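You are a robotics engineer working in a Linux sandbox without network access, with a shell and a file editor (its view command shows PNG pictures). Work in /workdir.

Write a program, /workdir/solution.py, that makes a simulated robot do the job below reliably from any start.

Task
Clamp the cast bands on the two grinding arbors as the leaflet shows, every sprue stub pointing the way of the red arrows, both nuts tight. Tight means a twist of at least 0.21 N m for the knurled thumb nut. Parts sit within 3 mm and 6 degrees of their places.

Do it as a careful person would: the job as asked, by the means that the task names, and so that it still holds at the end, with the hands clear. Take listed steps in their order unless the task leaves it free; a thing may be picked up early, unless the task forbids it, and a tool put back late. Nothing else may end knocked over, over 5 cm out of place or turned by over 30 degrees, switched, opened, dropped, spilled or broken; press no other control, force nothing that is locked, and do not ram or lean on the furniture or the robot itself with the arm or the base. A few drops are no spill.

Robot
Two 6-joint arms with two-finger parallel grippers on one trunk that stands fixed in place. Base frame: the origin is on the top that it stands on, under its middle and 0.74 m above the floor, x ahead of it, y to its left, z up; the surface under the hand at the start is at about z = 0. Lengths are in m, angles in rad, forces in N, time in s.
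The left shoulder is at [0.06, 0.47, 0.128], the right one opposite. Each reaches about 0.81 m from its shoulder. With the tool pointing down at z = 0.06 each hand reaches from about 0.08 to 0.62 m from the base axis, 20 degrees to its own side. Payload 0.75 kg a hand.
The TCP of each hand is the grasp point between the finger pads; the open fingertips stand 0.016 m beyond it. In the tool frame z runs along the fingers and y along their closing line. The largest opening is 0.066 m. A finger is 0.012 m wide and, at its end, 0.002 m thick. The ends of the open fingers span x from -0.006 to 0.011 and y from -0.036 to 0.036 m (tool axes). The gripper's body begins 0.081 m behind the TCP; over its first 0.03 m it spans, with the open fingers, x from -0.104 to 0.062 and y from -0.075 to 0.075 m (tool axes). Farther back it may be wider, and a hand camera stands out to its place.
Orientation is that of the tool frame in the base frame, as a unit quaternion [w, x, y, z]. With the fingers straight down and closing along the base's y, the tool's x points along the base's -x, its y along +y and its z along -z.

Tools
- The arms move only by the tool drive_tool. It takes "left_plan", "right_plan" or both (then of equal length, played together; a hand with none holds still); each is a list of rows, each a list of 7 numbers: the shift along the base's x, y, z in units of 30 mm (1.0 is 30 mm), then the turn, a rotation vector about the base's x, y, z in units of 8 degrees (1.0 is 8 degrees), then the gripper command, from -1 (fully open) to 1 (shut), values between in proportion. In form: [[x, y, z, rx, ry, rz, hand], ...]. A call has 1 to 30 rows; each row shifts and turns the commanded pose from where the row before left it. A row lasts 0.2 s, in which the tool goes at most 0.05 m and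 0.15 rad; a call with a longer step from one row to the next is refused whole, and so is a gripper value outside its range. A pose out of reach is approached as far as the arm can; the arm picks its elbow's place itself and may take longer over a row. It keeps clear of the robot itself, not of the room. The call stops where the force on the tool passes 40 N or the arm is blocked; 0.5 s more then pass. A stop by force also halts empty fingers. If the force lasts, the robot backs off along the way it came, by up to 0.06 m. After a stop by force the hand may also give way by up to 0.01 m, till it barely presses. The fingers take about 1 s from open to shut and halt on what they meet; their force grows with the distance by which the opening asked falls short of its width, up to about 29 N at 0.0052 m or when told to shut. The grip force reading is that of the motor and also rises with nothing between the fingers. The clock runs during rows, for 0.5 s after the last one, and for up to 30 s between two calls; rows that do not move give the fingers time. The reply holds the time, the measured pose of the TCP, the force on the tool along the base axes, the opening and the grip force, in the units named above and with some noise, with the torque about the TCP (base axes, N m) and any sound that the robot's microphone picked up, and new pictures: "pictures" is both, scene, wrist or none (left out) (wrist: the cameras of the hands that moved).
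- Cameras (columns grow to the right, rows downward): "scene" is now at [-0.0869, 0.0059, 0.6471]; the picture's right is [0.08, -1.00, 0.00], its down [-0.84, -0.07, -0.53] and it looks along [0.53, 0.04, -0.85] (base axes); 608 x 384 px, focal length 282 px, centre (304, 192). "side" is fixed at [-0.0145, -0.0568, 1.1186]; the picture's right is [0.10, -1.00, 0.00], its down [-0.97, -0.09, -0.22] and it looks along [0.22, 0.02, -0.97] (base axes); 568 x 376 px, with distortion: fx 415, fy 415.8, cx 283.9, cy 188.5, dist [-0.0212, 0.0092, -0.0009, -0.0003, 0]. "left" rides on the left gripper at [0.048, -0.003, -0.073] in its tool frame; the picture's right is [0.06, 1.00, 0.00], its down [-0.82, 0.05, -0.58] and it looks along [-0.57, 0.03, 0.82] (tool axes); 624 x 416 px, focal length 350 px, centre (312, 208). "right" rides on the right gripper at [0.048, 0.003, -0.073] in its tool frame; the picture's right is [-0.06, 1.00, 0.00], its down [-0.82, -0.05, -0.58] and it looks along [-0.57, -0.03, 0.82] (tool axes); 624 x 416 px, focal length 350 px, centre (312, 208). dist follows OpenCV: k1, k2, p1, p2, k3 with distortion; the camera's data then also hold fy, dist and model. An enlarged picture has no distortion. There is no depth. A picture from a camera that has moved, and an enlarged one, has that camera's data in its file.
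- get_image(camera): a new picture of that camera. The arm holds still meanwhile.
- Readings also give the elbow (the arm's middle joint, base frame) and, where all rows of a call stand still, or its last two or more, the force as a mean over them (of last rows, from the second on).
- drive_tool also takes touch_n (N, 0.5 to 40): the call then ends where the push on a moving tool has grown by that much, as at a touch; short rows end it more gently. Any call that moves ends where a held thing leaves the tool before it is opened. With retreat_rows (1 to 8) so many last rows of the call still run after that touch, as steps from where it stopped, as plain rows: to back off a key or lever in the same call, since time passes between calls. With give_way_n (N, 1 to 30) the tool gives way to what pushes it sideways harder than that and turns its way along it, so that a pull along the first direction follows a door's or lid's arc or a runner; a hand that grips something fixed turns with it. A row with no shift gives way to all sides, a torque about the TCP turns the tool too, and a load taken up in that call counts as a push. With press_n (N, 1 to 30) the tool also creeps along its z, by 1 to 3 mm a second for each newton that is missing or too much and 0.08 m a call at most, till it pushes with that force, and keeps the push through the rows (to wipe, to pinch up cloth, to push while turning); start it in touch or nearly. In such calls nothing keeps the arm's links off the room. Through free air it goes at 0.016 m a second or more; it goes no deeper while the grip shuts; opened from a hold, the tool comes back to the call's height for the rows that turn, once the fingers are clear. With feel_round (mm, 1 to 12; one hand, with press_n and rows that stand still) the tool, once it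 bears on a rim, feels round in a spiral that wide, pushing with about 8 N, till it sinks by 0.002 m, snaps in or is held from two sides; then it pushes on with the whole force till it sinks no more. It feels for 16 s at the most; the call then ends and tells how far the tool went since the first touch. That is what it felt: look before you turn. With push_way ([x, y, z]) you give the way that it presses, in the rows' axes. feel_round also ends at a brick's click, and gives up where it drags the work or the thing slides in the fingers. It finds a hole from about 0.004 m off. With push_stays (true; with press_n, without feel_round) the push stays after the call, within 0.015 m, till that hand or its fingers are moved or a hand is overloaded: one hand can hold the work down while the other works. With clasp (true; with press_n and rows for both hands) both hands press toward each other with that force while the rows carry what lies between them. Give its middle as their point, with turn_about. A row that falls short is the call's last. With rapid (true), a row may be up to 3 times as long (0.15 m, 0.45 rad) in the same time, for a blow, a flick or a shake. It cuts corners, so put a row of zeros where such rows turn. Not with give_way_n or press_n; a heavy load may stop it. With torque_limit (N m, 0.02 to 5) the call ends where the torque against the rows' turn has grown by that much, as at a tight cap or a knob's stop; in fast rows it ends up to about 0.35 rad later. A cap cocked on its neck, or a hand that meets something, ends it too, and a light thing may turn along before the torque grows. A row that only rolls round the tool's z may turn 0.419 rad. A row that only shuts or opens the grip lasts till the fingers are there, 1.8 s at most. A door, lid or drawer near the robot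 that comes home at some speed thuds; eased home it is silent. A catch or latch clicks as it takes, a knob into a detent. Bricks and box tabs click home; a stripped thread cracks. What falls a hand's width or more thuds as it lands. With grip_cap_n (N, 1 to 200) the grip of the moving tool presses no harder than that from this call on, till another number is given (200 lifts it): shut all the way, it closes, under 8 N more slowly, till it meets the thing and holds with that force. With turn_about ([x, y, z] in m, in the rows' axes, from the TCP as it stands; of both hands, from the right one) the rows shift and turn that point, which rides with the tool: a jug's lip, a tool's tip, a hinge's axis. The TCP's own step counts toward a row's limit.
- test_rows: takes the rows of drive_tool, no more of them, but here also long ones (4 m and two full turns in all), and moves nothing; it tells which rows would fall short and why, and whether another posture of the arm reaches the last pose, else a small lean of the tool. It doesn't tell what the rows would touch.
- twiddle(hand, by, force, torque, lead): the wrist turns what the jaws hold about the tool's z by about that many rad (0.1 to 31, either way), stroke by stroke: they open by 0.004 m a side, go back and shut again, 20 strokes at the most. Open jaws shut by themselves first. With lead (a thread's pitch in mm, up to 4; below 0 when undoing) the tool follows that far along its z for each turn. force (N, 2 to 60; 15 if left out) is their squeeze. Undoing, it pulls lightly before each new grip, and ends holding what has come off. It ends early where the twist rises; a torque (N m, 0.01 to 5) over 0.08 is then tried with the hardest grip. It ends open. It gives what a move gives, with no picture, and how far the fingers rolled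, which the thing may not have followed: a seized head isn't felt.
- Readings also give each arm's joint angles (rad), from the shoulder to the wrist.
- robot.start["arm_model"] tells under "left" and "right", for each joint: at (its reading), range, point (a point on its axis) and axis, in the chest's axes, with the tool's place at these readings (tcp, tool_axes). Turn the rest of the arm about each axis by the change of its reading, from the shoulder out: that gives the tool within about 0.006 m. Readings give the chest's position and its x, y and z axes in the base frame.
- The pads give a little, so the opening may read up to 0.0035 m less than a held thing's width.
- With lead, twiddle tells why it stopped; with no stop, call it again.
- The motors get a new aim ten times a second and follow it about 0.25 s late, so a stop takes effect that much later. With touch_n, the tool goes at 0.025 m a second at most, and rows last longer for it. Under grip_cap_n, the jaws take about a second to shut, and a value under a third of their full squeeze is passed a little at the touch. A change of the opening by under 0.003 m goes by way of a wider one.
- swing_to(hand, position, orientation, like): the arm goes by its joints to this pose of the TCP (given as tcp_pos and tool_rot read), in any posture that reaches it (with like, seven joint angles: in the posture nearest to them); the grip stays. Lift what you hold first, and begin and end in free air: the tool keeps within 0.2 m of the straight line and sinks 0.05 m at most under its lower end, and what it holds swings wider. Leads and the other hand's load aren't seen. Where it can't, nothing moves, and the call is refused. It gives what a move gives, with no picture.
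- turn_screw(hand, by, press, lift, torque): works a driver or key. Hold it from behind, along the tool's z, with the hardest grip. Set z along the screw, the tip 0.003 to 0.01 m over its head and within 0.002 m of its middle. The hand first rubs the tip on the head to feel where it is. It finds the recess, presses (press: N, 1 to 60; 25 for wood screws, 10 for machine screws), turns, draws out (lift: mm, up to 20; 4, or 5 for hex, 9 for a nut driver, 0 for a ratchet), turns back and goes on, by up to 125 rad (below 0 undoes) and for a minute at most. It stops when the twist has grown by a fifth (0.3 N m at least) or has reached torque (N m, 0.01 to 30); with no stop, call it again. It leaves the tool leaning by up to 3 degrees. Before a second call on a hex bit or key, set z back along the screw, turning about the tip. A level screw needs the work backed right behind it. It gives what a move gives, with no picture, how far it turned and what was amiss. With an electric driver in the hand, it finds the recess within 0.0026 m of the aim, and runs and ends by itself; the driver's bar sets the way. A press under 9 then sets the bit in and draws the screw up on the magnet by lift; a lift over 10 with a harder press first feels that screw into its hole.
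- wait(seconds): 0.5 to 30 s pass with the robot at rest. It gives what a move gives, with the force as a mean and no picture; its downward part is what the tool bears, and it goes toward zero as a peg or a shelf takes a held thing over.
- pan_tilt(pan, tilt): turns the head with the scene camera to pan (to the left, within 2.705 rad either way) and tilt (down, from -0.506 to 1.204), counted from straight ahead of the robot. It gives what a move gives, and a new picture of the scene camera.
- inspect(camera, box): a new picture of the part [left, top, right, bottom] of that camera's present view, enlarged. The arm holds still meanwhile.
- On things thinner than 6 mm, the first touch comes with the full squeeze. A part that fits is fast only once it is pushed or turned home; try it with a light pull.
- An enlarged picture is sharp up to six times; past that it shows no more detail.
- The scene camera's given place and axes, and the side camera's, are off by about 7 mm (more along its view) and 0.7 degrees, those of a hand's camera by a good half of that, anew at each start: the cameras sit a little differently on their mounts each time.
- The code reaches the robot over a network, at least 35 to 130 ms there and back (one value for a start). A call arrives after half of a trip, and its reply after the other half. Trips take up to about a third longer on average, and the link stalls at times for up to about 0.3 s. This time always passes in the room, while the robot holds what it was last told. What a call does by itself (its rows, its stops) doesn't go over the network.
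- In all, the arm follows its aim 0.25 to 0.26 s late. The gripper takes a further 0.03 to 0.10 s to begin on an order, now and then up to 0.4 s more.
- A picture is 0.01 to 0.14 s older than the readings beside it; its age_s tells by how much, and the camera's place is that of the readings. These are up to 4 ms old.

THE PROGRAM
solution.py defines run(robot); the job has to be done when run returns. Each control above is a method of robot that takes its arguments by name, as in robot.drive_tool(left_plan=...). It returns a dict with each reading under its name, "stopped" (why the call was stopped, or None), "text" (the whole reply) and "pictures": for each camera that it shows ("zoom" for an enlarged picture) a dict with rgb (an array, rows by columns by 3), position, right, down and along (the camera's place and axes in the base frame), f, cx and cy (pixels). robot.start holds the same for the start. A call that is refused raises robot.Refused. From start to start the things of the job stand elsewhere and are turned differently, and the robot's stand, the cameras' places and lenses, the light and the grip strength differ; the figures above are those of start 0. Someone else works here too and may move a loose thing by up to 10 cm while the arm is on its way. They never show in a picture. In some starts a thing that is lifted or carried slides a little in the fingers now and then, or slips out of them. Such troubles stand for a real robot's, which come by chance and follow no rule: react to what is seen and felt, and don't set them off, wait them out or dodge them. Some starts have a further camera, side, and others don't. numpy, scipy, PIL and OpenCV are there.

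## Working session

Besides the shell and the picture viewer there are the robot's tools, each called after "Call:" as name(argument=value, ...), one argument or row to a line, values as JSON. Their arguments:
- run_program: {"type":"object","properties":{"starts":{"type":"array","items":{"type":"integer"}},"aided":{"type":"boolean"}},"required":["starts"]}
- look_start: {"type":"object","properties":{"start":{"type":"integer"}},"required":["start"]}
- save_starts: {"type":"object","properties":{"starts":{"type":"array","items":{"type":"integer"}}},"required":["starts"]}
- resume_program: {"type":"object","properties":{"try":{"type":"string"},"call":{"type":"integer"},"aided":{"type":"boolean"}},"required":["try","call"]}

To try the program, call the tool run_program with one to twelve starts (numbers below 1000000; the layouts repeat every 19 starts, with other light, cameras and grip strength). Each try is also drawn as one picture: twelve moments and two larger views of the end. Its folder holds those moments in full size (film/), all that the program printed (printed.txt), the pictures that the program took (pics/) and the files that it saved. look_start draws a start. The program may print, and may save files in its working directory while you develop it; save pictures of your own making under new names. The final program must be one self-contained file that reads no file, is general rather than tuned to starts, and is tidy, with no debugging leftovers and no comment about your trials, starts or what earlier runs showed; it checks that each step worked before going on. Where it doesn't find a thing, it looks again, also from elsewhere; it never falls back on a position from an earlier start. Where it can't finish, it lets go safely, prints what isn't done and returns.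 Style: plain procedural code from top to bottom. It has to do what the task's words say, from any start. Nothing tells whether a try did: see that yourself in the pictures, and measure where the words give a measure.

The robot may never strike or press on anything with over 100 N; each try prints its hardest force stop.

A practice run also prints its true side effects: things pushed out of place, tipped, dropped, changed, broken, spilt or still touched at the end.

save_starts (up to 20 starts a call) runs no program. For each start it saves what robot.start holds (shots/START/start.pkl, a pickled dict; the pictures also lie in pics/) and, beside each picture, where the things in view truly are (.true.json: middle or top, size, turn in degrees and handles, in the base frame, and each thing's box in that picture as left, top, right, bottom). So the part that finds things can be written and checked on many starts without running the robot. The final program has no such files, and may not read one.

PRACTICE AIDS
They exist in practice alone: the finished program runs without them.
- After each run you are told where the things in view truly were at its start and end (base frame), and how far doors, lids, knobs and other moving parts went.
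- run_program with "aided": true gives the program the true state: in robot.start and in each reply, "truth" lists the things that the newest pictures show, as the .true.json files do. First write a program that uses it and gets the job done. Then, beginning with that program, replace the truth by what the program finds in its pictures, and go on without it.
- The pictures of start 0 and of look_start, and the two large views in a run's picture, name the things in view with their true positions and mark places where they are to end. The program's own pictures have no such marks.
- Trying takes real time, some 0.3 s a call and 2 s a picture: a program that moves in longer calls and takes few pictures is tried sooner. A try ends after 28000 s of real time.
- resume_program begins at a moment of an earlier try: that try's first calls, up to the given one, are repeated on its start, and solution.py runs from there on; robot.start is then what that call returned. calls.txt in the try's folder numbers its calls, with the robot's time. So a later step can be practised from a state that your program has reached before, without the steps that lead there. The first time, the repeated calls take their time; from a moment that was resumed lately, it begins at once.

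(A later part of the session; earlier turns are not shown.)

```bash
cd /workdir && cat src/e_survey.py
```

```text
# ---------------------------------------------------------------- the bench

def park(robot, shop, arm):
    if not arm["parked"]:
        spot = spot_at([0.33, 0.43 * arm["side"]], 0.17 if "aim" in arm else 0.28, 0)
        if "aim" in arm:
            rise(robot, arm)
            travel(robot, shop, arm, spot)
        swing(robot, arm, spot)
        arm["parked"] = True


def find_leaflet(view):
    """The outline that the leaflet covers on the table as this camera sees it, and the ends of its lower edge."""
    points = grid([0.36, 0], (0.26, 0.5), 2 * MM, 0)
    dimmest = sample(view["rgb"], project(view, points)).min(2)
    _, labels, stats, _ = cv2.connectedComponentsWithStats((dimmest > 1.7 * np.median(dimmest[:100])).astype(np.uint8))
    if len(stats) < 2 or stats[1:, cv2.CC_STAT_AREA].max() < 1000:
        return None, None
    paper = points[labels == 1 + stats[1:, cv2.CC_STAT_AREA].argmax()][:, :2].astype(np.float32)
    hull = cv2.approxPolyDP(cv2.convexHull(paper), 5 * MM, True)[:, 0]
    sides = [(a, b) for a, b in zip(hull, np.roll(hull, -1, 0)) if a[0] + b[0] < 2 * hull[:, 0].mean()]
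    return hull, max(sides, key=lambda side: abs(side[0][1] - side[1][1]))


def find_plate(robot, shop):
    """Fixes the plate's pose, and from it the scene camera's error and white balance."""
    for pan in (0, 0.25, -0.25):
        head = view_of(robot.pan_tilt(pan=pan, tilt=1.2)["pictures"]["scene"])
        head["hidden"] = np.zeros(head["rgb"].shape[:2], np.uint8)
        hull = find_leaflet(head)[0]
        if hull is not None:
            cv2.fillPoly(head["hidden"], [np.round(project(head, np.c_[hull, np.zeros(len(hull))])).astype(np.int32)], 255)
        plate = plate_match(head, [0.25, 0], (0.25, 0.3), 2 * MM, np.arange(-40, 41, 5) * DEGREE)
        close = view_of(enlarged(robot, "scene", head, plate[:3, 3], 5))
        plate = plate_match(close, plate[:3, 3], (0.08, 0.1), MM, heading(plate[:, 0]) + np.arange(-6, 7, 2) * DEGREE)
        outline = plate_outline(carried(np.linalg.inv(plate), close["pose"][:3, 3]))
        step, _, support = track(close, outline, plate, variances(0.01, 0.015, 0.012, 0.03), (4, 3, 2, 1.5, 1, 1))
        #T tr('plate',nudged(plate,step)[:3,3],support); keep('plate',view=close,head=head['rgb'].astype(np.uint8))
        if support > 0.55:
            seen = nudged(plate, step)
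            shop["plate"] = level([*seen[:2, 3], 0], heading(seen[:, 0]))
            shop["arbors"] = carried(shop["plate"], ARBORS)
            shop["correction"], shop["gains"] = shop["plate"] @ np.linalg.inv(seen), white_balance(close, seen)
            return
    raise RuntimeError("the plate with the arbors was not found")


def scene_view(shop, picture):
    view = view_of(picture, shop["gains"])
    return dict(view, pose=shop["correction"] @ view["pose"])


def could_lie_at(shop, view, kind, place):
    """False for the robot, for drawings on the leaflet and for whatever is on an arbor."""
    sight = np.array([at_height(view, place, z) for z in np.arange(0.02, 0.105, 0.005)])
    margin = 25 * MM if kind.endswith("collar") else 5 * MM
    return (min(apart(sight, arbor).min() for arbor in shop["arbors"]) > 0.016 and apart(place, [0, 0]) > 0.06 and place[0] > -0.08
            and all(apart(place, arm["shoulder"]) > 0.115 for arm in shop["arms"])
            and (shop["paper"] is None or cv2.pointPolygonTest(shop["paper"], tuple(map(float, place[:2])), True) < -margin))


def sightings(shop, view, middle, half):
    """The parts still needed that seem to lie in this stretch of the picture."""
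    found = []
    for kind in sorted(set(shop["needed"])):
        image, step = likeness(view, kind, 0.6), 2 * MM if kind == "bar" else MM
        points = grid(middle, np.add(half, 0.07 if kind == "bar" else 0.016), step, levels_of(kind)[0])
        yaws = np.arange(0, 180, 5) * DEGREE
        if kind == "bar":
            scores = bar_scores(view, image, points, step, yaws)
        else:
            scores = np.array([round_scores(view, image, kind, points, step), 0.8 * blob_scores(view, image, kind, points, step)])
        score = scores.max(0)
        for row, column in np.argwhere((score > 0.2) & (score == ndimage.maximum_filter(score, 25))):
            place = points[row, column]
            if could_lie_at(shop, view, kind, place + [0, 0, SHAPES[kind][2]]):
                found.append(dict(kind=kind, pose=level(place, yaws[scores[:, row, column].argmax()]), score=score[row, column]))
    return found


def misses_near(shop, kind, place, hands=HANDS):
    return sum(other == kind and hand in hands and apart(place, where) < 0.012 for other, where, hand in shop["misses"])


def take_stock(shop, found):
    """Keeps the best sighting at each place, and no more of a kind than are needed. Places tried in vain count less."""
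    shop["parts"] = []
    for part in found:
        part["misses"] = misses_near(shop, part["kind"], part["pose"][:3, 3])
        part["worth"] = part["score"] * 0.6 ** part["misses"]
    for part in sorted(found, key=lambda part: -part["worth"]):
        kind, place = part["kind"], part["pose"][:3, 3]
        if (part["misses"] < 4 and sum(other["kind"] == kind for other in shop["parts"]) < shop["needed"].count(kind)
                and all(apart(place, other["pose"][:3, 3]) > 0.018 for other in shop["parts"])):
            shop["parts"].append(part)
    #T tr('stock',*['%s(%d,%d)%.2f'%(p['kind'][:5],*(p['pose'][:2,3]*1000),p['score']) for p in sorted(shop['parts'],key=lambda p:p['kind'])])


def survey(robot, shop):
    """With both arms out of the way, maps the loose parts and the free table from the head's camera."""
    for arm in shop["arms"]:
        park(robot, shop, arm)
    if "plate" not in shop:
        find_plate(robot, shop)
    head = scene_view(shop, picture_of(robot, "scene"))
    shop["paper"], shop["paper edge"] = find_leaflet(head)
    found = []
    for x, power in ((0.36, 3.0), (0.07, 2.4)):
        for y in (0.28, 0, -0.28):
            view = scene_view(shop, enlarged(robot, "scene", head, np.array([x, y, 0]), power))
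            found += sightings(shop, view, (x, y), (0.17, 0.18))
            #T keep('tile',view=view,middle=(x,y))
    take_stock(shop, found)
    points = grid([0.2, 0], (0.3, 0.46), 4 * MM, 0)
    covered = sample(likeness(head, "table", 0.6), project(head, points)) < 0.25
    shop["clutter"] = points[cv2.morphologyEx(covered.astype(np.uint8), cv2.MORPH_OPEN, np.ones((2, 2), np.uint8)) > 0]
    #T keep('shop',shop={k:v for k,v in shop.items() if k!='arms'},view=head)


# ---------------------------------------------------------------- room to move

def column(place, radius, low, high):
    return np.vstack([arc([*place[:2], z], radius, count=10)[:, :3] for z in np.linspace(low, high, int((high - low) / 0.012) + 2)])


def obstacles(shop, spare=None, radius=0.0):
    """Points on all that the hand must not touch, less those within the radius round one place."""
    points = [shop["clutter"] + [0, 0, PLATE_TOP]]
    points += [column([0.005 - 0.18 * z, 0], 0.026, z, z) for z in np.arange(0.02, 0.4, 0.02)] + [column([0, 0], 0.052, 0.02, 0.02)]
    for arbor in shop["arbors"]:
        points += [column(arbor, 0.014, PLATE_TOP, CONE_TOP), column(arbor, 0.008, CONE_TOP, STUD_TOP)]
    points += [column(place, 0.011, POST_TOP, POST_TOP) for place in shop["posts"]]
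    for part in shop["parts"]:
        top = part["pose"][2, 3] + SHAPES[part["kind"]][2]
        for x in np.linspace(-0.048, 0.048, 9) if part["kind"] == "bar" else [0]:
            points.append(column(carried(part["pose"], [x, 0, 0]), SHAPES[part["kind"]][0], top - 0.006, top))
    if shop["paper"] is not None:
        edge = line([*shop["paper edge"][0], 0], [*shop["paper edge"][1], 0], 30, 0)[:, :3]
        points += [edge + [0.3 * z, 0, z] for z in np.arange(0, 0.26, 0.015)]
    points = np.vstack(points)
    return points if spare is None else points[apart(points, spare) > radius]


def room(arm, points, spot, opening):
    """How far the hand at this spot stays from the points; -1 if the arm cannot be there."""
    axes = tool_at(spot)[:3, :3]
    way = spot[:3] - WRIST * axes[:, 2] - arm["shoulder"]
    if np.linalg.norm(way) > REACH or apart(way, [0, 0]) < 0.12 or abs(spot[3] - heading(way)) > arm["range"][5, 1] - 0.1:
        return -1.0
    near = points[(apart(points, spot) < 0.16 + 0.2 * abs(spot[4])) & (points[:, 2] > spot[2] - 2 * MM)] - spot[:3]
    x, y, z = (near @ axes * [1, 1, -1]).T[..., None]
    widths = HAND[:, 2] + opening / 2 * (np.arange(len(HAND)) < 3)
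    outside = np.maximum([np.maximum(HAND[:, 0] - x, x - HAND[:, 1]), np.abs(y) - widths, np.maximum(HAND[:, 3] - z, z - HAND[:, 4])], 0)
    return np.linalg.norm(outside, axis=0).min(initial=0.04)


def yaws_like(yaw):
    return np.add.outer(wrapped(yaw), 2 * np.pi * np.array([-1, 0, 1])).ravel()


def best_yaw(arm, points, place, opening, yaws, near):
    """Of these yaws, the one nearest to a given one that leaves the hand enough room."""
    return max(yaws, key=lambda yaw: min(room(arm, points, np.r_[place, yaw, 0], opening), 0.015) - 0.001 * abs(yaw - near))


def rise(robot, arm):
    """Goes straight up to the height for travel. A leaning hand rights itself only there."""
    spot = spot_of(arm)
    if abs(spot[4]) > 0.1:
        glide(robot, arm, over(spot, max(spot[2], TRAVEL - MM)), 0.02)
    if spot[2] < TRAVEL - 0.008 or abs(spot[4]) > 0.1:
        glide(robot, arm, over(spot), 0.02)


def travel(robot, shop, arm, goal):
    """Goes over the studs to the goal, by the clearest of a few ways. A held part is not carried over an arbor."""
    start, points = spot_of(arm), obstacles(shop)
    points = points[points[:, 2] > TRAVEL - 0.012]
    ways = [[goal], [np.r_[start[:3], goal[3:]], goal], [np.r_[goal[:3], start[3:]], goal]]
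    for x in (-0.09, -0.045, 0.045, 0.09):
        for y in (0.06, 0.2):
            before, after = (spot_at(carried(shop["plate"], [x, y * arm["side"], 0]), TRAVEL, end[3]) for end in (start, goal))
            ways += [[before, goal], [after, goal], [before, after, goal]]
    best, best_merit = None, -np.inf
    for way in ways:
        legs = [(a, b, max(apart(a, b) / 0.03, abs(b[3] - a[3]) / 0.125)) for a, b in zip([start] + way, way)]
        merit = -0.0001 * sum(rows + 4 for _, _, rows in legs)
        if merit + 0.02 <= best_merit:
            continue
        spots = np.vstack([way_between(arm, a, b, int(1.5 * rows) + 1) for a, b, rows in legs])
        clear = min(0.02, *(room(arm, points, spot, arm["opening"]) for spot in spots))
        if arm["opening"] == 0:
            clear = min(clear, max(0.008, min(apart(spots, arbor).min() for arbor in shop["arbors"]) - 0.008))
        if merit + clear > best_merit:
            best, best_merit = way, merit + clear
    #T tr('travel',len(best),best_merit)
    for spot in best:
        glide(robot, arm, spot)


def bring_in(robot, shop, arm):
    """Makes this the only arm over the bench."""
    for other in shop["arms"]:
        if other is not arm:
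            park(robot, shop, other)
    arm["parked"] = False


def search(robot, shop):
    """Looks over the bench with both hands' cameras, for what is hidden from the head's."""
    found, points = list(shop["parts"]), obstacles(shop)
    x, y = shop["plate"][:2, 3]
    for arm in shop["arms"]:
        bring_in(robot, shop, arm)
        for place, yaw in (([x, y + 0.05 * arm["side"]], 0), ([x, y + 0.05 * arm["side"]], -2.6), ([0.36, 0.2 * arm["side"]], 0),
                           ([0.3, 0.38 * arm["side"]], 0), ([0.12, 0.2 * arm["side"]], 0), ([-0.02, 0.22 * arm["side"]], -0.5)):
            yaw = best_yaw(arm, points, [*place, TRAVEL], arm["opening"], ALL_YAWS, yaw * arm["side"])
            if room(arm, points, spot_at(place, TRAVEL, yaw), arm["opening"]) > 0.01:
                travel(robot, shop, arm, spot_at(place, TRAVEL, yaw))
                view = hand_view(arm, picture_of(robot, arm["hand"]))
                found += sightings(shop, view, place, (0.16, 0.16))
                #T keep('search',view=view)
    take_stock(shop, found)


def calibrate(robot, shop, arm):
    """Learns the arm's errors and its camera's place from views of the plate and of its own fingers."""
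    plate, points, pictures = shop["plate"], obstacles(shop), []
    for views in CHECKING_VIEWS:
        for x, y, z, yaw in views:
            spot = spot_at(carried(plate, [x, y * arm["side"], 0]), z, heading(plate[:, 0]) + arm["side"] * yaw * DEGREE)
            away = np.array([0.2, 0.47 * arm["side"]]) - spot[:2]
            while room(arm, points, spot, OPEN) < 0.015 and apart(spot, plate[:3, 3]) < 0.15:
                spot[:2] += 0.01 * away / np.linalg.norm(away)
            if room(arm, points, spot, OPEN) >= 0.015:
                travel(robot, shop, arm, spot)
                pictures.append(picture_of(robot, arm["hand"]))
        good = learn_errors(arm, pictures, plate) if pictures else []
        #T e=arm['errors'];tr('cal',len(good),len(pictures),np.degrees(e[:6]),e[6],e[7:13]*1000,np.degrees(e[13:]))
        if len(good) >= 6:
            break
    #T keep('cal0',arm=dict(arm),pictures=pictures,plate=plate)
    if len(good) < 3:
        raise RuntimeError(f"the {arm['hand']} hand's camera could not be checked against the plate")
    arm["gains"] = np.median([white_balance(hand_view(arm, picture), plate) for picture in good], 0)
```

```bash
cd /workdir && sed -n 1,290p src/f_task.py
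```

```text
# ---------------------------------------------------------------- planning a grip

ALL_YAWS = np.arange(-270, 271, 10) * DEGREE


def opening_for(kind):
    return 2 * SHAPES[kind][0] + 12 * MM


def kept_above(spot, floor):
    """The spot, raised if need be so that the fingertips stay over the floor."""
    return over(spot, max(spot[2], floor + 0.7 * MM + FINGER[1, 0] * max(0, -np.sin(spot[4]))))


def grip_spot(kind, pose, yaw, lean=0.0):
    """Where the fingertips grip the part. The pads' middle is a little off the wrist's axis; a nut goes on the axis."""
    off, depth = (0, 4.5 * MM) if kind == "nut" else (3 * MM, 2.5 * MM * (1 + np.sin(tilt_of(pose))))
    place = middle_of(kind, pose) + tool_at([0, 0, 0, yaw, lean])[:3, :3] @ [-off, 0, depth]
    return kept_above(np.r_[place, yaw, lean], foot_of(kind, pose))


def can_work_at(arm, place):
    return np.linalg.norm([*place[:2], TRAVEL + WRIST] - arm["shoulder"]) < REACH - 0.004


def room_to_grip(shop, arm, kind, pose):
    """A function of yaw and lean that tells how much room the hand has on its way down to the part."""
    points = obstacles(shop, middle_of(kind, pose), 0.075 if kind == "bar" and pose[2, 3] < 0.05 else SHAPES[kind][0] + 0.008)
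    points = points[points[:, 2] > foot_of(kind, pose) + 4 * MM]

    @lru_cache(None)
    def clearance(yaw, lean=0.0):
        spot = grip_spot(kind, pose, yaw, lean)
        return min(room(arm, points, one, opening_for(kind)) for one in (spot, over(spot, 0.06), over(spot)))
    return clearance


def failures_near(shop, pose, yaw):
    return sum(apart(spot, pose[:3, 3]) < 0.015 and abs(wrapped(spot[3] - yaw)) < 0.4 for spot in shop["bad grips"])


def plan_carry(robot, shop, arm, kind, pose, target, aligned):
    """How to take the part and put it at the target with most room for the upright hand, or None."""
    ends = pose, target
    rooms, tested = [room_to_grip(shop, arm, kind, end) for end in ends], {}
    stub = kind in BANDS and lies_flat(kind, pose)
    offsets = np.array([0, 180] if kind == "bar" else range(0, 360, 10)) * DEGREE
    now, plans = spot_of(arm)[3], []
    for offset in offsets[np.abs(np.sin(offsets)) < 0.8] if stub else offsets:
        turns = heading(target[:, 0]) + offset + np.array([0, np.pi] if kind == "bar" else [0])
        for take in yaws_like(heading(pose[:, 0]) + offset):
            bother = abs(take - now) + 10 * (stub * np.sin(offset) ** 2 + failures_near(shop, pose, take))
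            for put in yaws_like(turns) if aligned else ALL_YAWS:
                clear, effort = min(rooms[0](take), rooms[1](put)), bother + abs(put - take) + abs(put)
                if clear > 2 * MM:
                    plans.append((min(clear, 0.015) + 0.1 * min(rooms[1](put), 0.015) - 0.0005 * effort, take, put))
    for merit, *yaws in sorted(plans, reverse=True):
        for end, yaw in enumerate(yaws):
            if (end, yaw) not in tested:
                tested[end, yaw] = can_go_down_to(robot, arm, grip_spot(kind, ends[end], yaw))
            if not tested[end, yaw]:
                break
        else:
            #T tr('plan',np.degrees(yaws),merit,rooms[0](yaws[0]),rooms[1](yaws[1]))
            return dict(take=(yaws[0], 0), target=target, put=(yaws[1], 0))
    return None


def free_place(shop, kind, arms):
    """A level pose on the bare table, with room round it, that these arms reach."""
    points = obstacles(shop)
    points = points[points[:, 2] < 0.13]
    margins = np.where(points[:, 2] > 0.04, 0.03, 0)
    places = [p for p in grid([0.2, 0], (0.14, 0.16), 0.008, 0).reshape(-1, 3) if all(can_work_at(arm, p) for arm in arms)]
    poses = [level(p, yaw) for p in places for yaw in ((0, np.pi / 2) if kind == "bar" else (0,))]
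    body = np.c_[np.linspace(-0.05, 0.05, 5), np.zeros((5, 2))] if kind == "bar" else np.zeros((1, 3))
    gaps = [min(0.06, *((apart(points, p) - margins).min() for p in carried(pose, body)))
            - 0.01 * apart(pose[:3, 3], shop["plate"][:3, 3]) for pose in poses]
    #T tr('free',poses[np.argmax(gaps)][:3,3]*1000,max(gaps))
    if max(gaps) < 0.02:
        raise RuntimeError(f"there is no free place to set the {kind} down")
    return poses[np.argmax(gaps)]


def can_lean(robot, arm, spot):
    """A leaning hand keeps its wrist over the bench, away from the walls."""
    wrist = carried(tool_at(spot), [0, 0, TIP - WRIST])
    return 0.05 < wrist[0] < 0.43 and abs(wrist[1]) < 0.46 and can_go_down_to(robot, arm, spot)


def leaning_place(robot, shop, arm, lean):
    """A spot just over the bare table at which the hand has room to lean so."""
    points, now, options = obstacles(shop), spot_of(arm), []
    for place in grid([0.22, 0.14 * arm["side"]], (0.18, 0.28), 0.02, 0).reshape(-1, 3):
        gap = apart(points, place).min()
        if gap > 0.035 and can_work_at(arm, place) and apart(place, arm["shoulder"]) > 0.22:
            for spot in (spot_at(place, 0.004, yaw, lean) for yaw in ALL_YAWS[::3]):
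                clear = min(room(arm, points, one, OPEN) for one in (spot, over(spot)))
                effort = apart(place, now) + apart(place, shop["plate"][:3, 3]) + 0.05 * abs(spot[3] - now[3])
                if clear > 8 * MM:
                    options.append((min(clear, 0.018) + 0.2 * min(gap, 0.06) - 0.005 * effort, spot))
    for merit, spot in sorted(options, key=lambda option: -option[0]):
        if can_lean(robot, arm, spot):
            #T tr('leaning place',spot*[1000,1000,1000,57.3,57.3],merit,len(options))
            return spot
    raise RuntimeError("there is no free place to right a fallen part")


def plan_righting(robot, shop, arm, kind, pose):
    """How to grip a fallen part across its level diameter and set it down in the open, nearer upright, or None.

    The hand leans to take a nut that lies on its head, and where there is no room for it upright.
    """
    tilt, way = tilt_of(pose), heading(pose[:, 2])
    on_head, clearance, now = tilt > 115 * DEGREE, room_to_grip(shop, arm, kind, pose), spot_of(arm)[3]
    yaws = ALL_YAWS if np.sin(tilt) < 0.25 else yaws_like(way + np.add.outer([0, np.pi], np.array([0, -12, 12]) * DEGREE))
    options = []
    for yaw in yaws:
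        turn = -np.sign(np.cos(yaw - way)) * tilt if tilt > FALLEN else 0
        on_stub = kind in BANDS and lies_flat(kind, pose) and abs(np.sin(yaw - heading(pose[:, 0]))) > 0.8
        effort = abs(yaw - now) + 10 * failures_near(shop, pose, yaw) + 20 * abs(np.sin(yaw - way) * np.sin(tilt))
        for lean in () if on_stub else (0, *LEANS, *np.array([-24, -12, 12, 24]) * DEGREE):
            turning_over = on_head and lean == LEANS[int(turn < 0)]
            merit = min(clearance(yaw, lean), 0.012) + turning_over - 0.02 * abs(lean) - 0.0005 * effort
            if clearance(yaw, lean) > 0.5 * MM + 8 * MM * abs(lean):
                options.append((merit, yaw, lean, lean if on_head and not turning_over else np.clip(lean + turn, *LEANS)))
    for merit, yaw, lean, put_lean in sorted(options, reverse=True):
        if (can_lean if lean else can_go_down_to)(robot, arm, grip_spot(kind, pose, yaw, lean)):
            spot = leaning_place(robot, shop, arm, put_lean)
            #T tr('righting',np.degrees([yaw,lean,put_lean]),merit,clearance(yaw,lean))
            return dict(take=(yaw, lean), target=level([*spot[:2], 0]), put=(spot[3], put_lean))
    return None


def plan_move(robot, shop, arm, kind, pose, goal):
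    """The next move of the part: to its goal if one grip can do that, else to the table. None if there is no room."""
    plan = plan_carry(robot, shop, arm, kind, pose, goal, kind in BANDS or kind == "bar") if lies_flat(kind, pose) else None
    if plan is None and (kind == "bar" or tilt_of(pose) < FALLEN):
        plan = plan_carry(robot, shop, arm, kind, pose, free_place(shop, kind, shop["arms"]), kind == "bar")
    return plan_righting(robot, shop, arm, kind, pose) if plan is None and kind != "bar" else plan


# ---------------------------------------------------------------- taking and setting down

def look_at(robot, arm, kind, pose, reach):
    width = 2 * reach + (0.1 if kind == "bar" else 0.036)
    return locate(close_view(robot, arm, middle_of(kind, pose), width), kind, pose, reach)


def find_from_above(robot, shop, arm, kind, pose):
    """Looks for the part near this pose from over it, and if need be once more from another side."""
    yaws = yaws_like(heading(pose[:, 0]) + np.array([0, np.pi])) if kind == "bar" else ALL_YAWS
    points = obstacles(shop)
    for attempt in range(2):
        yaw = best_yaw(arm, points[points[:, 2] > 0.04], np.r_[pose[:2, 3], 0.04], opening_for(kind), yaws, spot_of(arm)[3])
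        if room(arm, points, spot_at(pose[:, 3], TRAVEL, yaw), arm["opening"]) < 3 * MM:
            break
        travel(robot, shop, arm, spot_at(pose[:, 3], TRAVEL, yaw))
        seen = look_at(robot, arm, kind, pose, 0.028)
        if seen is not None:
            return seen
        yaws = yaws[np.abs(wrapped(yaws - yaw)) > 1.5]
    return None


def approach(robot, shop, arm, kind, pose, goal):
    """Brings the open hand close over the part and looks again, planning anew if it lies otherwise than it seemed.

    Gives the part's pose and the plan, or None for both.
    """
    for attempt in range(3):
        plan = plan_move(robot, shop, arm, kind, pose, goal)
        if plan is None:
            break
        spot = grip_spot(kind, pose, *plan["take"])
        if abs(spot[3] - spot_of(arm)[3]) > 0.05 or attempt > 0:
            rise(robot, arm)
            travel(robot, shop, arm, over(spot))
        arm["opening"] = opening_for(kind)
        if spot[4]:
            glide(robot, arm, over(spot, TRAVEL - MM))
        glide(robot, arm, over(spot, max(top_of(kind, pose), max(levels_of(kind)) + SHAPES[kind][2]) + 0.014), 0.02)
        before, pose = pose, look_at(robot, arm, kind, pose, 0.009 if lies_flat(kind, pose) else 0.014)
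        if pose is None:
            break
        agreement = pose[:3, 2] @ before[:3, 2]
        same_attitude = (agreement if kind == "nut" else abs(agreement)) > np.cos(12 * DEGREE)
        if attempt == 2 or (same_attitude and abs(foot_of(kind, pose) - foot_of(kind, before)) < 7 * MM):
            if (kind in BANDS and lies_flat(kind, pose) and lies_flat(kind, before)) or kind == "bar":
                plan["take"] = plan["take"][0] + wrapped(2 * (heading(pose[:, 0]) - heading(before[:, 0]))) / 2, plan["take"][1]
            if plan["target"] is not goal or tilt_of(pose) < FALLEN:
                return pose, plan
    return None, None


def holding(arm, kind):
    return arm["opening"] == 0 and arm["gap"] > 2 * SHAPES[kind][0] - 3.3 * MM


def close_on(robot, arm, kind, pose, yaw, lean=0.0):
    """Comes down round the part and grips it. Gives its pose in the tool's frame, or None."""
    spot = grip_spot(kind, pose, yaw, lean)
    left = settle(robot, arm, over(spot, top_of(kind, pose) + 0.002), 0.008, 2.5 * MM, 2.5 * MM)
    if np.abs(left[:3]).max() < 5 * MM:
        left = settle(robot, arm, spot, 0.004, 1.5 * MM, 0.9 * MM)
    if np.abs(left[:3]).max() > (3 if lies_flat(kind, pose) else 5) * MM:
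        return None
    held = np.linalg.inv(true_tool(arm, arm["joints"], arm["errors"])) @ pose
    held[1, 3] -= middle_of(kind, held)[1]
    set_opening(robot, arm, 0)
    widest = 2 * SHAPES[kind][0] + (1.3 if lies_flat(kind, pose) else 6 if kind in BANDS else 2.5) * MM
    return held if holding(arm, kind) and arm["gap"] < widest else None


def take(robot, arm, kind, pose, yaw, lean):
    """Grips and lifts the part. Gives its pose in the tool's frame, or None."""
    held = close_on(robot, arm, kind, pose, yaw, lean)
    if held is not None:
        glide(robot, arm, spot_of(arm) + [0, 0, 0.016, 0, 0], 0.005, free=False)
        rise(robot, arm)
    return held if holding(arm, kind) else None


def topple_bar(robot, shop, arm, pose):
    """Pushes a bar that stands on its edge over with one of the open fingers."""
    points, middle = obstacles(shop, pose[:3, 3], 0.075), middle_of("bar", pose)
    z = top_of("bar", pose) - 0.007
    yaw = best_yaw(arm, points, [*middle[:2], z], OPEN, yaws_like(heading(pose[:, 0]) + np.array([0, np.pi])), spot_of(arm)[3])
    spot, across = spot_at(middle, z, yaw), np.array([-np.sin(yaw), np.cos(yaw), 0, 0, 0])
    push = max((spot + side * 0.03 * across for side in (-1, 1)), key=lambda end: room(arm, points, end, 0.04))
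    arm["opening"] = 0.04
    rise(robot, arm)
    travel(robot, shop, arm, over(spot))
    glide(robot, arm, over(spot, z + 0.025), 0.02)
    for end in (spot, push):
        glide(robot, arm, end, 0.005, free=False)
    rise(robot, arm)


def seen_in_hand(robot, arm, kind, held):
    """The held part's pose in the tool's frame as the hand's camera sees it now."""
    expected = true_tool(arm, arm["joints"], arm["errors"]) @ held
    view = close_view(robot, arm, expected[:3, 3] + [0, 0, SHAPES[kind][2] / 2], 0.11 if kind == "bar" else 0.055)
    image, expected = likeness(view, kind, 1.0), view["tool"] @ held
    axes = np.kron(np.eye(2), view["tool"][:3, :3])
    fits = []
    matched = expected if kind == "bar" else match_part(view, image, kind, expected, 0.009)[0]
    for fit, start, slide, tilt in ((fit_part, expected, 0.8 * MM, 0.02), (fit_freely, matched, 3 * MM, 0.2)):
        spread = axes @ np.diag(np.array([slide, 0.5 * MM, slide, 0.01, tilt, 0.02]) ** 2) @ axes.T
        fits.append(fit(view, image, kind, start, spread))
    pose, support = fits[0] if fits[0][1] > fits[1][1] - 0.08 else fits[1]
    if support < 0.5:
        pose = expected
    if kind in BANDS:
        turned, clarity = along_stub(view, image, kind, pose)
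        pose = turned if clarity > 0.25 else pose
    #T new=np.linalg.inv(view['tool'])@pose;tr('held',new[:3,3]*1000,'change',np.round(difference(new,held)*[1000,1000,1000,57.3,57.3,57.3],1),[round(f[1],2) for f in fits]);keep('held',view=view,kind=kind,T=pose,held=held)
    return np.linalg.inv(view["tool"]) @ pose


def spot_for(held, goal, yaw, z, lean=0.0):
    """The spot at which the middle of the held part's underside is over the goal at height z."""
    return np.r_[[*goal[:2, 3], z] - (tool_at([0, 0, 0, yaw, lean]) @ held)[:3, 3], yaw, lean]


def let_go(robot, arm, kind):
    set_opening(robot, arm, opening_for(kind))
    rise(robot, arm)


def set_down(robot, shop, arm, kind, held, target, yaw, lean=0.0):
    """Puts the held part on the table and notes where it is."""
    hanging = tool_at([0, 0, 0, yaw, lean]) @ held
    spot = kept_above(spot_for(held, target, yaw, hanging[2, 3] - foot_of(kind, hanging) + 0.001, lean), 0)
    travel(robot, shop, arm, over(spot))
    for rest, pace in ((0.02, 0.02), (0, 0.004)):
        if holding(arm, kind):
            glide(robot, arm, over(spot, spot[2] + rest), pace, free=rest > 0)
    if holding(arm, kind):
        pose = true_tool(arm, arm["joints"], arm["errors"]) @ held
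        place = [*middle_of(kind, pose)[:2], 0]
        shop["parts"].append(dict(kind=kind, pose=level(place, heading(pose[:, 0])), score=2, worth=2, misses=0))
    let_go(robot, arm, kind)


def put_aside(robot, shop, arm, kind, held):
    target = free_place(shop, kind, [arm])
    yaws = yaws_like(heading(target[:, 0]) + np.array([0, np.pi])) if kind == "bar" else ALL_YAWS
    yaw = best_yaw(arm, obstacles(shop), target[:3, 3], opening_for(kind), yaws, spot_of(arm)[3])
    set_down(robot, shop, arm, kind, held, target, yaw)
```

```bash
cd /workdir && sed -n 290,560p src/f_task.py; cat dev.py
```

```text
    set_down(robot, shop, arm, kind, held, target, yaw)


# ---------------------------------------------------------------- stacking

def as_felt(arm, goal):
    """The goal, shifted as far as the arbors have been pushing this hand aside."""
    return nudged(goal, np.r_[sum(arm["offsets"], np.zeros(2)) / (len(arm["offsets"]) + 1), np.zeros(4)])


def lower(robot, arm, kind, held, aim, yaw):
    """Lowers the held part from over the studs to the aim, giving way to what guides it. False if it sticks."""
    if kind in ("bar", "nut"):
        settle(robot, arm, spot_for(held, aim, yaw, STUD_TOP + 0.006), 0.004, 1.5 * MM, 2 * MM)
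        settle(robot, arm, spot_for(held, aim, yaw, STUD_TOP + 0.002), 0.003, 0.8 * MM, 1.5 * MM)
        stages = [(STUD_TOP - 0.005, 0.002), (aim[2, 3] + 0.001, 0.003)]
    else:
        stages = [(CONE_TOP + 0.002, 0.006), (max(SHANK_TOP - 0.007, aim[2, 3] + 0.002), 0.004), (aim[2, 3] + 0.002, 0.006)]
    for z, pace in stages:
        for again in (False, True):
            if not holding(arm, kind):
                return False
            left = glide(robot, arm, spot_for(held, aim, yaw, z), pace, free=False)
            if z - left[2] < CONE_TOP - 0.003 and kind not in ("bar", "nut"):
                aim = nudged(aim, np.r_[-left[:2] * min(1, max(0, 1 - MM / np.linalg.norm(left[:2]))), np.zeros(4)])
            if left[2] < -(3 * MM if again or z - left[2] > STUD_TOP - 0.002 else 0.01):
                return False
            if left[2] > -1.8 * MM and abs(left[3]) < DEGREE:
                break
    return holding(arm, kind)


def put_on(robot, shop, arm, kind, held, goal, yaw):
    """Puts the held part over its arbor, or the bar over both. Gives its pose in the hand and whether it got down."""
    points = obstacles(shop)
    square = level(goal[:3, 3], heading(shop["plate"][:, 0]))
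    beside = [spot_at(carried(square, [x, 0, 0]), TRAVEL, yaw) for x in (-0.035, 0.035)]
    travel(robot, shop, arm, max(beside, key=lambda spot: min(0.015, room(arm, points, spot, 0.03)) - 0.01 * apart(spot, spot_of(arm))))
    for x, y in PROBES if kind in ("bar", "nut") else PROBES[:3]:
        if not holding(arm, kind):
            break
        held = seen_in_hand(robot, arm, kind, held)
        hanging = tool_at([0, 0, 0, yaw, 0]) @ held
        if tilt_of(hanging) > (4 if kind == "bar" else 8) * DEGREE:
            break
        if kind in BANDS or kind == "bar":
            period = 2 * np.pi if kind in BANDS else np.pi
            yaw += (heading(goal[:, 0]) - heading(hanging[:, 0]) + period / 2) % period - period / 2
        aim = nudged(as_felt(arm, goal), np.array([x, y, 0, 0, 0, 0]))
        settle(robot, arm, spot_for(held, aim, yaw, STUD_TOP + 0.012), 0.015, 2 * MM, 4 * MM)
        if lower(robot, arm, kind, held, aim, yaw):
            if kind not in ("bar", "nut"):
                arm["offsets"].append((spot_of(arm) - spot_for(held, goal, yaw, 0))[:2])
                #T tr('offset',arm['offsets'][-1]*1000)
            return held, True
        #T tr('JAM' if holding(arm,kind) else 'LOST')
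        if holding(arm, kind):
            glide(robot, arm, over(spot_of(arm), spot_for(held, aim, yaw, STUD_TOP + 0.012)[2]), 0.008, free=False)
    return held, False


def seen_on_arbor(robot, shop, arm, kind, goal, sure=0.5):
    """Looks at the seat from the side of the arrows. Gives the pose of the part there, or None."""
    outer, bore, height, _, _ = SHAPES[kind]
    facing = heading(shop["plate"][:, 0])
    place = carried(level(goal[:3, 3], facing), [0 if kind == "bar" else -0.03, 0, 0])[:2]
    travel(robot, shop, arm, spot_at(place, TRAVEL, spot_of(arm)[3] if kind == "bar" else facing))
    view = close_view(robot, arm, goal[:3, 3] + [0, 0, height / 2], 0.12 if kind == "bar" else 0.05)
    image = likeness(view, kind, 1.0)
    starts = [nudged(goal, np.array([x, y, 0, 0, 0, 0]) * MM) for x, y in product((0, -1.2, 1.2), repeat=2)]
    pose, support = max((fit_part(view, image, kind, start, variances(0.8 * MM, 1.0 * MM, 0.01, 0.01), kind not in ("bar", "nut"))
                         for start in starts), key=lambda fit: fit[1])
    face = arc([0, 0, height], (outer + bore) / 2, heading(carried(np.linalg.inv(pose), view["pose"][:3, 3])), 1.0)[:, :3]
    tint = sample(image, project(view, carried(pose, face))[None]).mean()
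    pose, clarity = along_stub(view, image, kind, pose) if kind in BANDS else (pose, 1)
    #T tr('placed',np.round(difference(pose,goal)*[1000,1000,1000,57.3,57.3,57.3],1),'sup',support,'tint',tint,'stub',clarity);keep('placed',view=view,kind=kind,T=pose,goal=goal)
    there = np.abs(difference(pose, goal)[:3]).max() < 4 * MM and support > sure and tint > 0.2 and clarity > 0.1
    return pose if there else None


def turn_band(robot, shop, arm, kind, pose, goal):
    """Turns a band on its arbor till the stub points along the arrow."""
    goal = as_felt(arm, goal)
    pose = level(goal[:3, 3], heading(pose[:, 0]))
    plan = plan_carry(robot, shop, arm, kind, pose, goal, True)
    if plan is None:
        raise RuntimeError(f"there is no room to turn the {kind} on its arbor")
    yaws = plan["take"][0], plan["put"][0]
    arm["opening"] = opening_for(kind)
    travel(robot, shop, arm, over(grip_spot(kind, pose, yaws[0])))
    held = close_on(robot, arm, kind, pose, yaws[0])
    if held is not None:
        for yaw in np.linspace(*yaws, int(abs(yaws[1] - yaws[0]) / 0.6) + 2)[1:]:
            glide(robot, arm, spot_for(held, goal, yaw, goal[2, 3] + 0.001), free=False)
    let_go(robot, arm, kind)


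def twist_after(robot, arm, angle):
    """Turns the wrist clockwise by a small step. Gives the torque against it, the joint's friction included."""
    return roll(robot, arm, -angle, 0.1)[arm["hand"] + "_ft_torque"][2]


def wring(robot, arm):
    """Grips the seated nut and turns on in small steps till it is firm or the fingers slip. Gives the hardest twist."""
    friction = np.median([twist_after(robot, arm, 2 * DEGREE) for _ in range(3)])
    set_opening(robot, arm, 0)
    twists = [0]
    while holding(arm, "nut") and len(twists) < 13 and max(twists) < FIRM and twists[-1] > max(twists) - 0.1:
        twists.append(twist_after(robot, arm, 2 * DEGREE) - friction)
    #T tr('wring',friction,np.round(twists,2))
    return max(twists)


def screw_down(robot, shop, arm, goal):
    """Runs the held nut down its stud in long strokes of the wrist, then tightens it. Gives the twist reached."""
    points = obstacles(shop, goal[:3, 3], 0.016)
    grip = np.r_[as_felt(arm, goal)[:2, 3], THREAD_START]
    clear = np.array([room(arm, points, np.r_[grip, yaw, 0], opening_for("nut")) > 0.012 for yaw in ALL_YAWS])
    runs = ndimage.label(clear)[0]
    span = ALL_YAWS[runs == np.bincount(runs, clear).argmax()]
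    #T tr('span',span[0],span[-1]);keep('state',arm=dict(arm),shop=dict(shop,arms=[dict(a) for a in shop['arms']]),goal=goal,n=robot.n)
    twists, seated, turned = [0], False, 0
    while turned < 12 * 2 * np.pi and len(twists) < 7:
        start = spot_of(arm)[3]
        if seated:
            twists.append(wring(robot, arm))
            if max(twists) >= FIRM or sum(twist > TIGHT + 0.02 for twist in twists) >= 2:
                break
            seated = max(twists[-2:]) > 0.08 or len(twists) % 2 == 0
        else:
            set_opening(robot, arm, 0)
            if not holding(arm, "nut"):
                break
            angle = max(0.3, start - span[0])
            rate = 0.4 if turned + angle < 5.2 * 2 * np.pi else 0.14
            seated = bool(roll(robot, arm, -angle, rate, angle / (2 * np.pi) * PITCH, torque_limit=0.12)["stopped"])
            turned += max(0.5, start - spot_of(arm)[3])
            #T tr('stroke',spot_of(arm)*[1000,1000,1000,57.3,57.3],turned/6.283)
            #T if seated: keep('state',arm=dict(arm),shop=dict(shop,arms=[dict(a) for a in shop['arms']]),goal=goal,n=robot.n)
        set_opening(robot, arm, opening_for("nut"))
        if not seated or spot_of(arm)[3] < span[0] + 0.6:
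            roll(robot, arm, span[-1] - spot_of(arm)[3], 0.44)
        if np.abs(spot_of(arm)[:3] - grip).max() > (0.7 if seated else 1.2) * MM:
            settle(robot, arm, np.r_[grip, spot_of(arm)[3], 0], 0.003, (0.9 if seated else 1.5) * MM, 1.5 * MM)
    return max(twists)


def finish_nut(robot, shop, arm, goal):
    twist = screw_down(robot, shop, arm, goal)
    let_go(robot, arm, "nut")
    if twist < TIGHT or seen_on_arbor(robot, shop, arm, "nut", goal) is None:
        raise RuntimeError(f"a nut is not down on the bar and tight (twist {twist:.2f} N m)")
    print(f"nut tightened to {twist:.2f} N m")


def finish_band(robot, shop, arm, kind, seen, goal):
    for attempt in range(4):
        if seen is not None and abs(difference(seen, goal)[5]) < (3 if attempt < 2 else 5) * DEGREE:
            return
        if seen is not None:
            turn_band(robot, shop, arm, kind, seen, goal)
        seen = seen_on_arbor(robot, shop, arm, kind, goal)
    raise RuntimeError(f"the stub of a {kind} does not point along the arrow")


def mount(robot, shop, arm, kind, held, goal, yaw):
    """Puts the held part in its place and checks it there. False if it has to be picked up anew."""
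    stop = frame([*goal[:2, 3], THREAD_START], goal[:3, :3]) if kind == "nut" else goal
    held, down = put_on(robot, shop, arm, kind, held, stop, yaw)
    if not down and holding(arm, kind):
        put_aside(robot, shop, arm, kind, held)
        return False
    if not (down and kind == "nut"):
        over_it = apart(spot_of(arm), goal[:3, 3]) < 0.02
        let_go(robot, arm, kind)
        seen = seen_on_arbor(robot, shop, arm, kind, stop, 0.5 if down or kind in ("bar", "nut") else 0.75) if over_it else None
        if seen is None:
            survey(robot, shop)
            return False
        if kind in BANDS:
            finish_band(robot, shop, arm, kind, seen, goal)
        if kind == "nut":
            travel(robot, shop, arm, over(grip_spot(kind, stop, spot_of(arm)[3])))
            close_on(robot, arm, kind, as_felt(arm, stop), spot_of(arm)[3])
    if kind == "nut":
        finish_nut(robot, shop, arm, goal)
    return True


def next_part(robot, shop, kind):
    """The best known part of this kind. Without one at an untried place, the head looks again, then the hands."""
    for look in (None, survey, search):
        if look:
            look(robot, shop)
        known = [part for part in shop["parts"] if part["kind"] == kind and (look is search or not part["misses"])]
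        if known:
            part = max(known, key=lambda part: part["worth"])
            shop["parts"] = [other for other in shop["parts"] if other is not part]
            return part["pose"]
    raise RuntimeError(f"no {kind} was found")


def fit_one(robot, shop, kind, goal):
    """Brings one part of this kind to its goal, by way of the table if it has fallen or one grip cannot do it."""
    for attempt in range(20):
        pose = next_part(robot, shop, kind)
        place = pose[:3, 3]
        arm = max(shop["arms"], key=lambda arm: (
            can_work_at(arm, place), -misses_near(shop, kind, place, [arm["hand"]]), can_work_at(arm, goal[:3, 3]),
            -max(apart(arm["shoulder"], place), apart(arm["shoulder"], goal[:3, 3]))))
        #T tr('=====',kind,arm['hand'],place,'attempt',attempt)
        bring_in(robot, shop, arm)
        pose = find_from_above(robot, shop, arm, kind, pose)
        if pose is not None and kind == "bar" and tilt_of(pose) > 2 * FALLEN:
            topple_bar(robot, shop, arm, pose)
            continue
        if pose is not None:
            pose, plan = approach(robot, shop, arm, kind, pose, goal)
        if pose is None:
            shop["misses"].append((kind, place, arm["hand"]))
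            survey(robot, shop)
            continue
        if lies_flat(kind, pose) and abs(pose[2, 3] - POST_TOP) < 4 * MM:
            shop["posts"].append(pose[:3, 3])
        held = take(robot, arm, kind, pose, *plan["take"])
        if held is None:
            shop["bad grips"].append(grip_spot(kind, pose, *plan["take"]))
            let_go(robot, arm, kind)
            survey(robot, shop)
        elif plan["target"] is not goal:
            set_down(robot, shop, arm, kind, held, plan["target"], *plan["put"])
        elif mount(robot, shop, arm, kind, held, goal, plan["put"][0]):
            return
    raise RuntimeError(f"the {kind} could not be put on")


def assemble(robot, shop):
    survey(robot, shop)
    for arm in shop["arms"]:
        bring_in(robot, shop, arm)
        calibrate(robot, shop, arm)
    z = SEAT
    for step in STEPS:
        for kind, arbor in zip(step, ARBORS if len(step) == 2 else [ARBORS.mean(0)]):
            fit_one(robot, shop, kind, shop["plate"] @ level(arbor + [0, 0, z], np.pi / 2 if kind == "bar" else np.pi))
            shop["needed"].remove(kind)
        z += SHAPES[step[0]][2]


def run(robot):
    shop = {"arms": [new_arm(robot.start, hand) for hand in HANDS], "needed": [kind for step in STEPS for kind in step],
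            "misses": [], "bad grips": [], "posts": []}
    try:
        assemble(robot, shop)
    except (RuntimeError, robot.Refused) as trouble:
        #T tr(traceback.format_exc())
        print(f"Stopped: {trouble}. Not done: {', '.join(shop['needed'])}.")
    for arm in shop["arms"]:
        if arm["opening"] == 0:
            set_opening(robot, arm, arm["gap"] + 12 * MM)
        park(robot, shop, arm)

# ---- development wrapper
import pickle, traceback, time as _time
np.set_printoptions(precision=4, suppress=True, linewidth=200)
LOG=[];TR=[]
NOW=['',0]
def tr(*a):
    if a and isinstance(a[0],str) and a[0]=='=====': NOW[:]=a[1],a[-1]
    TR.append(' '.join(str(np.round(x,4)) if isinstance(x,(float,np.floating,np.ndarray)) else str(x) for x in a))
def keep(tag,**k):
    LOG.append((tag,k))
def pack(x):
    if isinstance(x,dict): return {k:pack(v) for k,v in x.items()}
    if isinstance(x,list): return [pack(v) for v in x]
    if isinstance(x,np.ndarray) and x.ndim>1 and min(x.shape[:2])>300:
        if x.ndim==2: return ('IMG',cv2.imencode('.png',x.astype(np.uint8))[1].tobytes())
        return ('IMG',cv2.imencode('.jpg',np.clip(x+0.5*(x.dtype!=np.uint8),0,255).astype(np.uint8),[1,93,cv2.IMWRITE_JPEG_SAMPLING_FACTOR,cv2.IMWRITE_JPEG_SAMPLING_FACTOR_444])[1].tobytes())
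    return x
class Rec:
    def __init__(s,r): s.r=r; s.start=r.start; s.Refused=r.Refused; s.n=0; s.last={}; s.count=None; s.armed=False; s.rng=np.random.default_rng(int(r.start['left_tcp_pos'][0]*1e4)+SEED)
    def drive(s,k):
        h='left' if 'left_plan' in k else 'right';plan=k[h+'_plan']
        if plan[0][6]<1: s.count=None;s.armed=False
        elif not s.armed and sum(r[2] for r in plan)>0.3 and s.last.get(h+'_finger_gap',0)>0.017:
            s.armed=True;p=STRESS*(0.4 if NOW[1]>0 else 2 if NOW[0] in('nut','bar','small collar','large collar') else 1)
            s.count=int(s.rng.integers(*ROWS)) if s.rng.random()<p else None
        if s.count is None or s.count>len(plan):
            if s.count is not None: s.count-=len(plan)
            return s.r.drive_tool(**k)
        r=s.r.drive_tool(**{h+'_plan':plan[:s.count]});s.count=None
        g=1-2*(r[h+'_finger_gap']+0.01)/OPEN
        s.r.drive_tool(**{h+'_plan':[[0]*6+[g]]*3});r=s.r.drive_tool(**{h+'_plan':[[0]*6+[1]]*3})
        tr('DROPPED',NOW[0],np.round(np.array(r[h+'_tcp_pos'])*1000));print('drop',NOW[0],np.round(np.array(r[h+'_tcp_pos'])*1000))
        return dict(r,stopped='test drop')
    def __getattr__(s,name):
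        def f(**k):
            try: r=s.drive(k) if name=='drive_tool' and STRESS else getattr(s.r,name)(**k)
            except s.Refused as e: tr('REFUSED',name,e); raise
            s.n+=1; s.last=r
            if 'time_s' in r and name!='get_image':
                h=k.get('hand') or ('left' if 'left_plan' in k else 'right')
                extra=[l for l in r['text'].split('\n') if not l.startswith(('left','right','chest','head','time','stop'))]
                tr('  #%d %.1f'%(s.n,r['time_s']),name[:5],h[0],'F',r[h+'_contact_force'],'T',r[h+'_ft_torque'][2],'gap',r[h+'_finger_gap'],r[h+'_grip_force'],r['stopped'] or '',*extra)
            return r
        return f
_glide=glide
def glide(robot,arm,goal,*a,**k):
    l=_glide(robot,arm,goal,*a,**k); TR[-1 if TR[-1].startswith('  #') else -2]+=' | to %s left %s'%(np.round(goal*[1000,1000,1000,57.3,57.3],1),np.round(l*[1000,1000,1000,57.3,57.3],1)); return l
_run=run
def run(robot):
    t=_time.process_time()
    try: _run(Rec(robot))
    except Exception: s=traceback.format_exc(); tr(s); print(s[-600:])
    tr('cpu',_time.process_time()-t)
    pickle.dump([(t,pack(k)) for t,k in LOG],open('log.pkl','wb')); open('trace.txt','w').write('\n'.join(TR)+'\n')
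```

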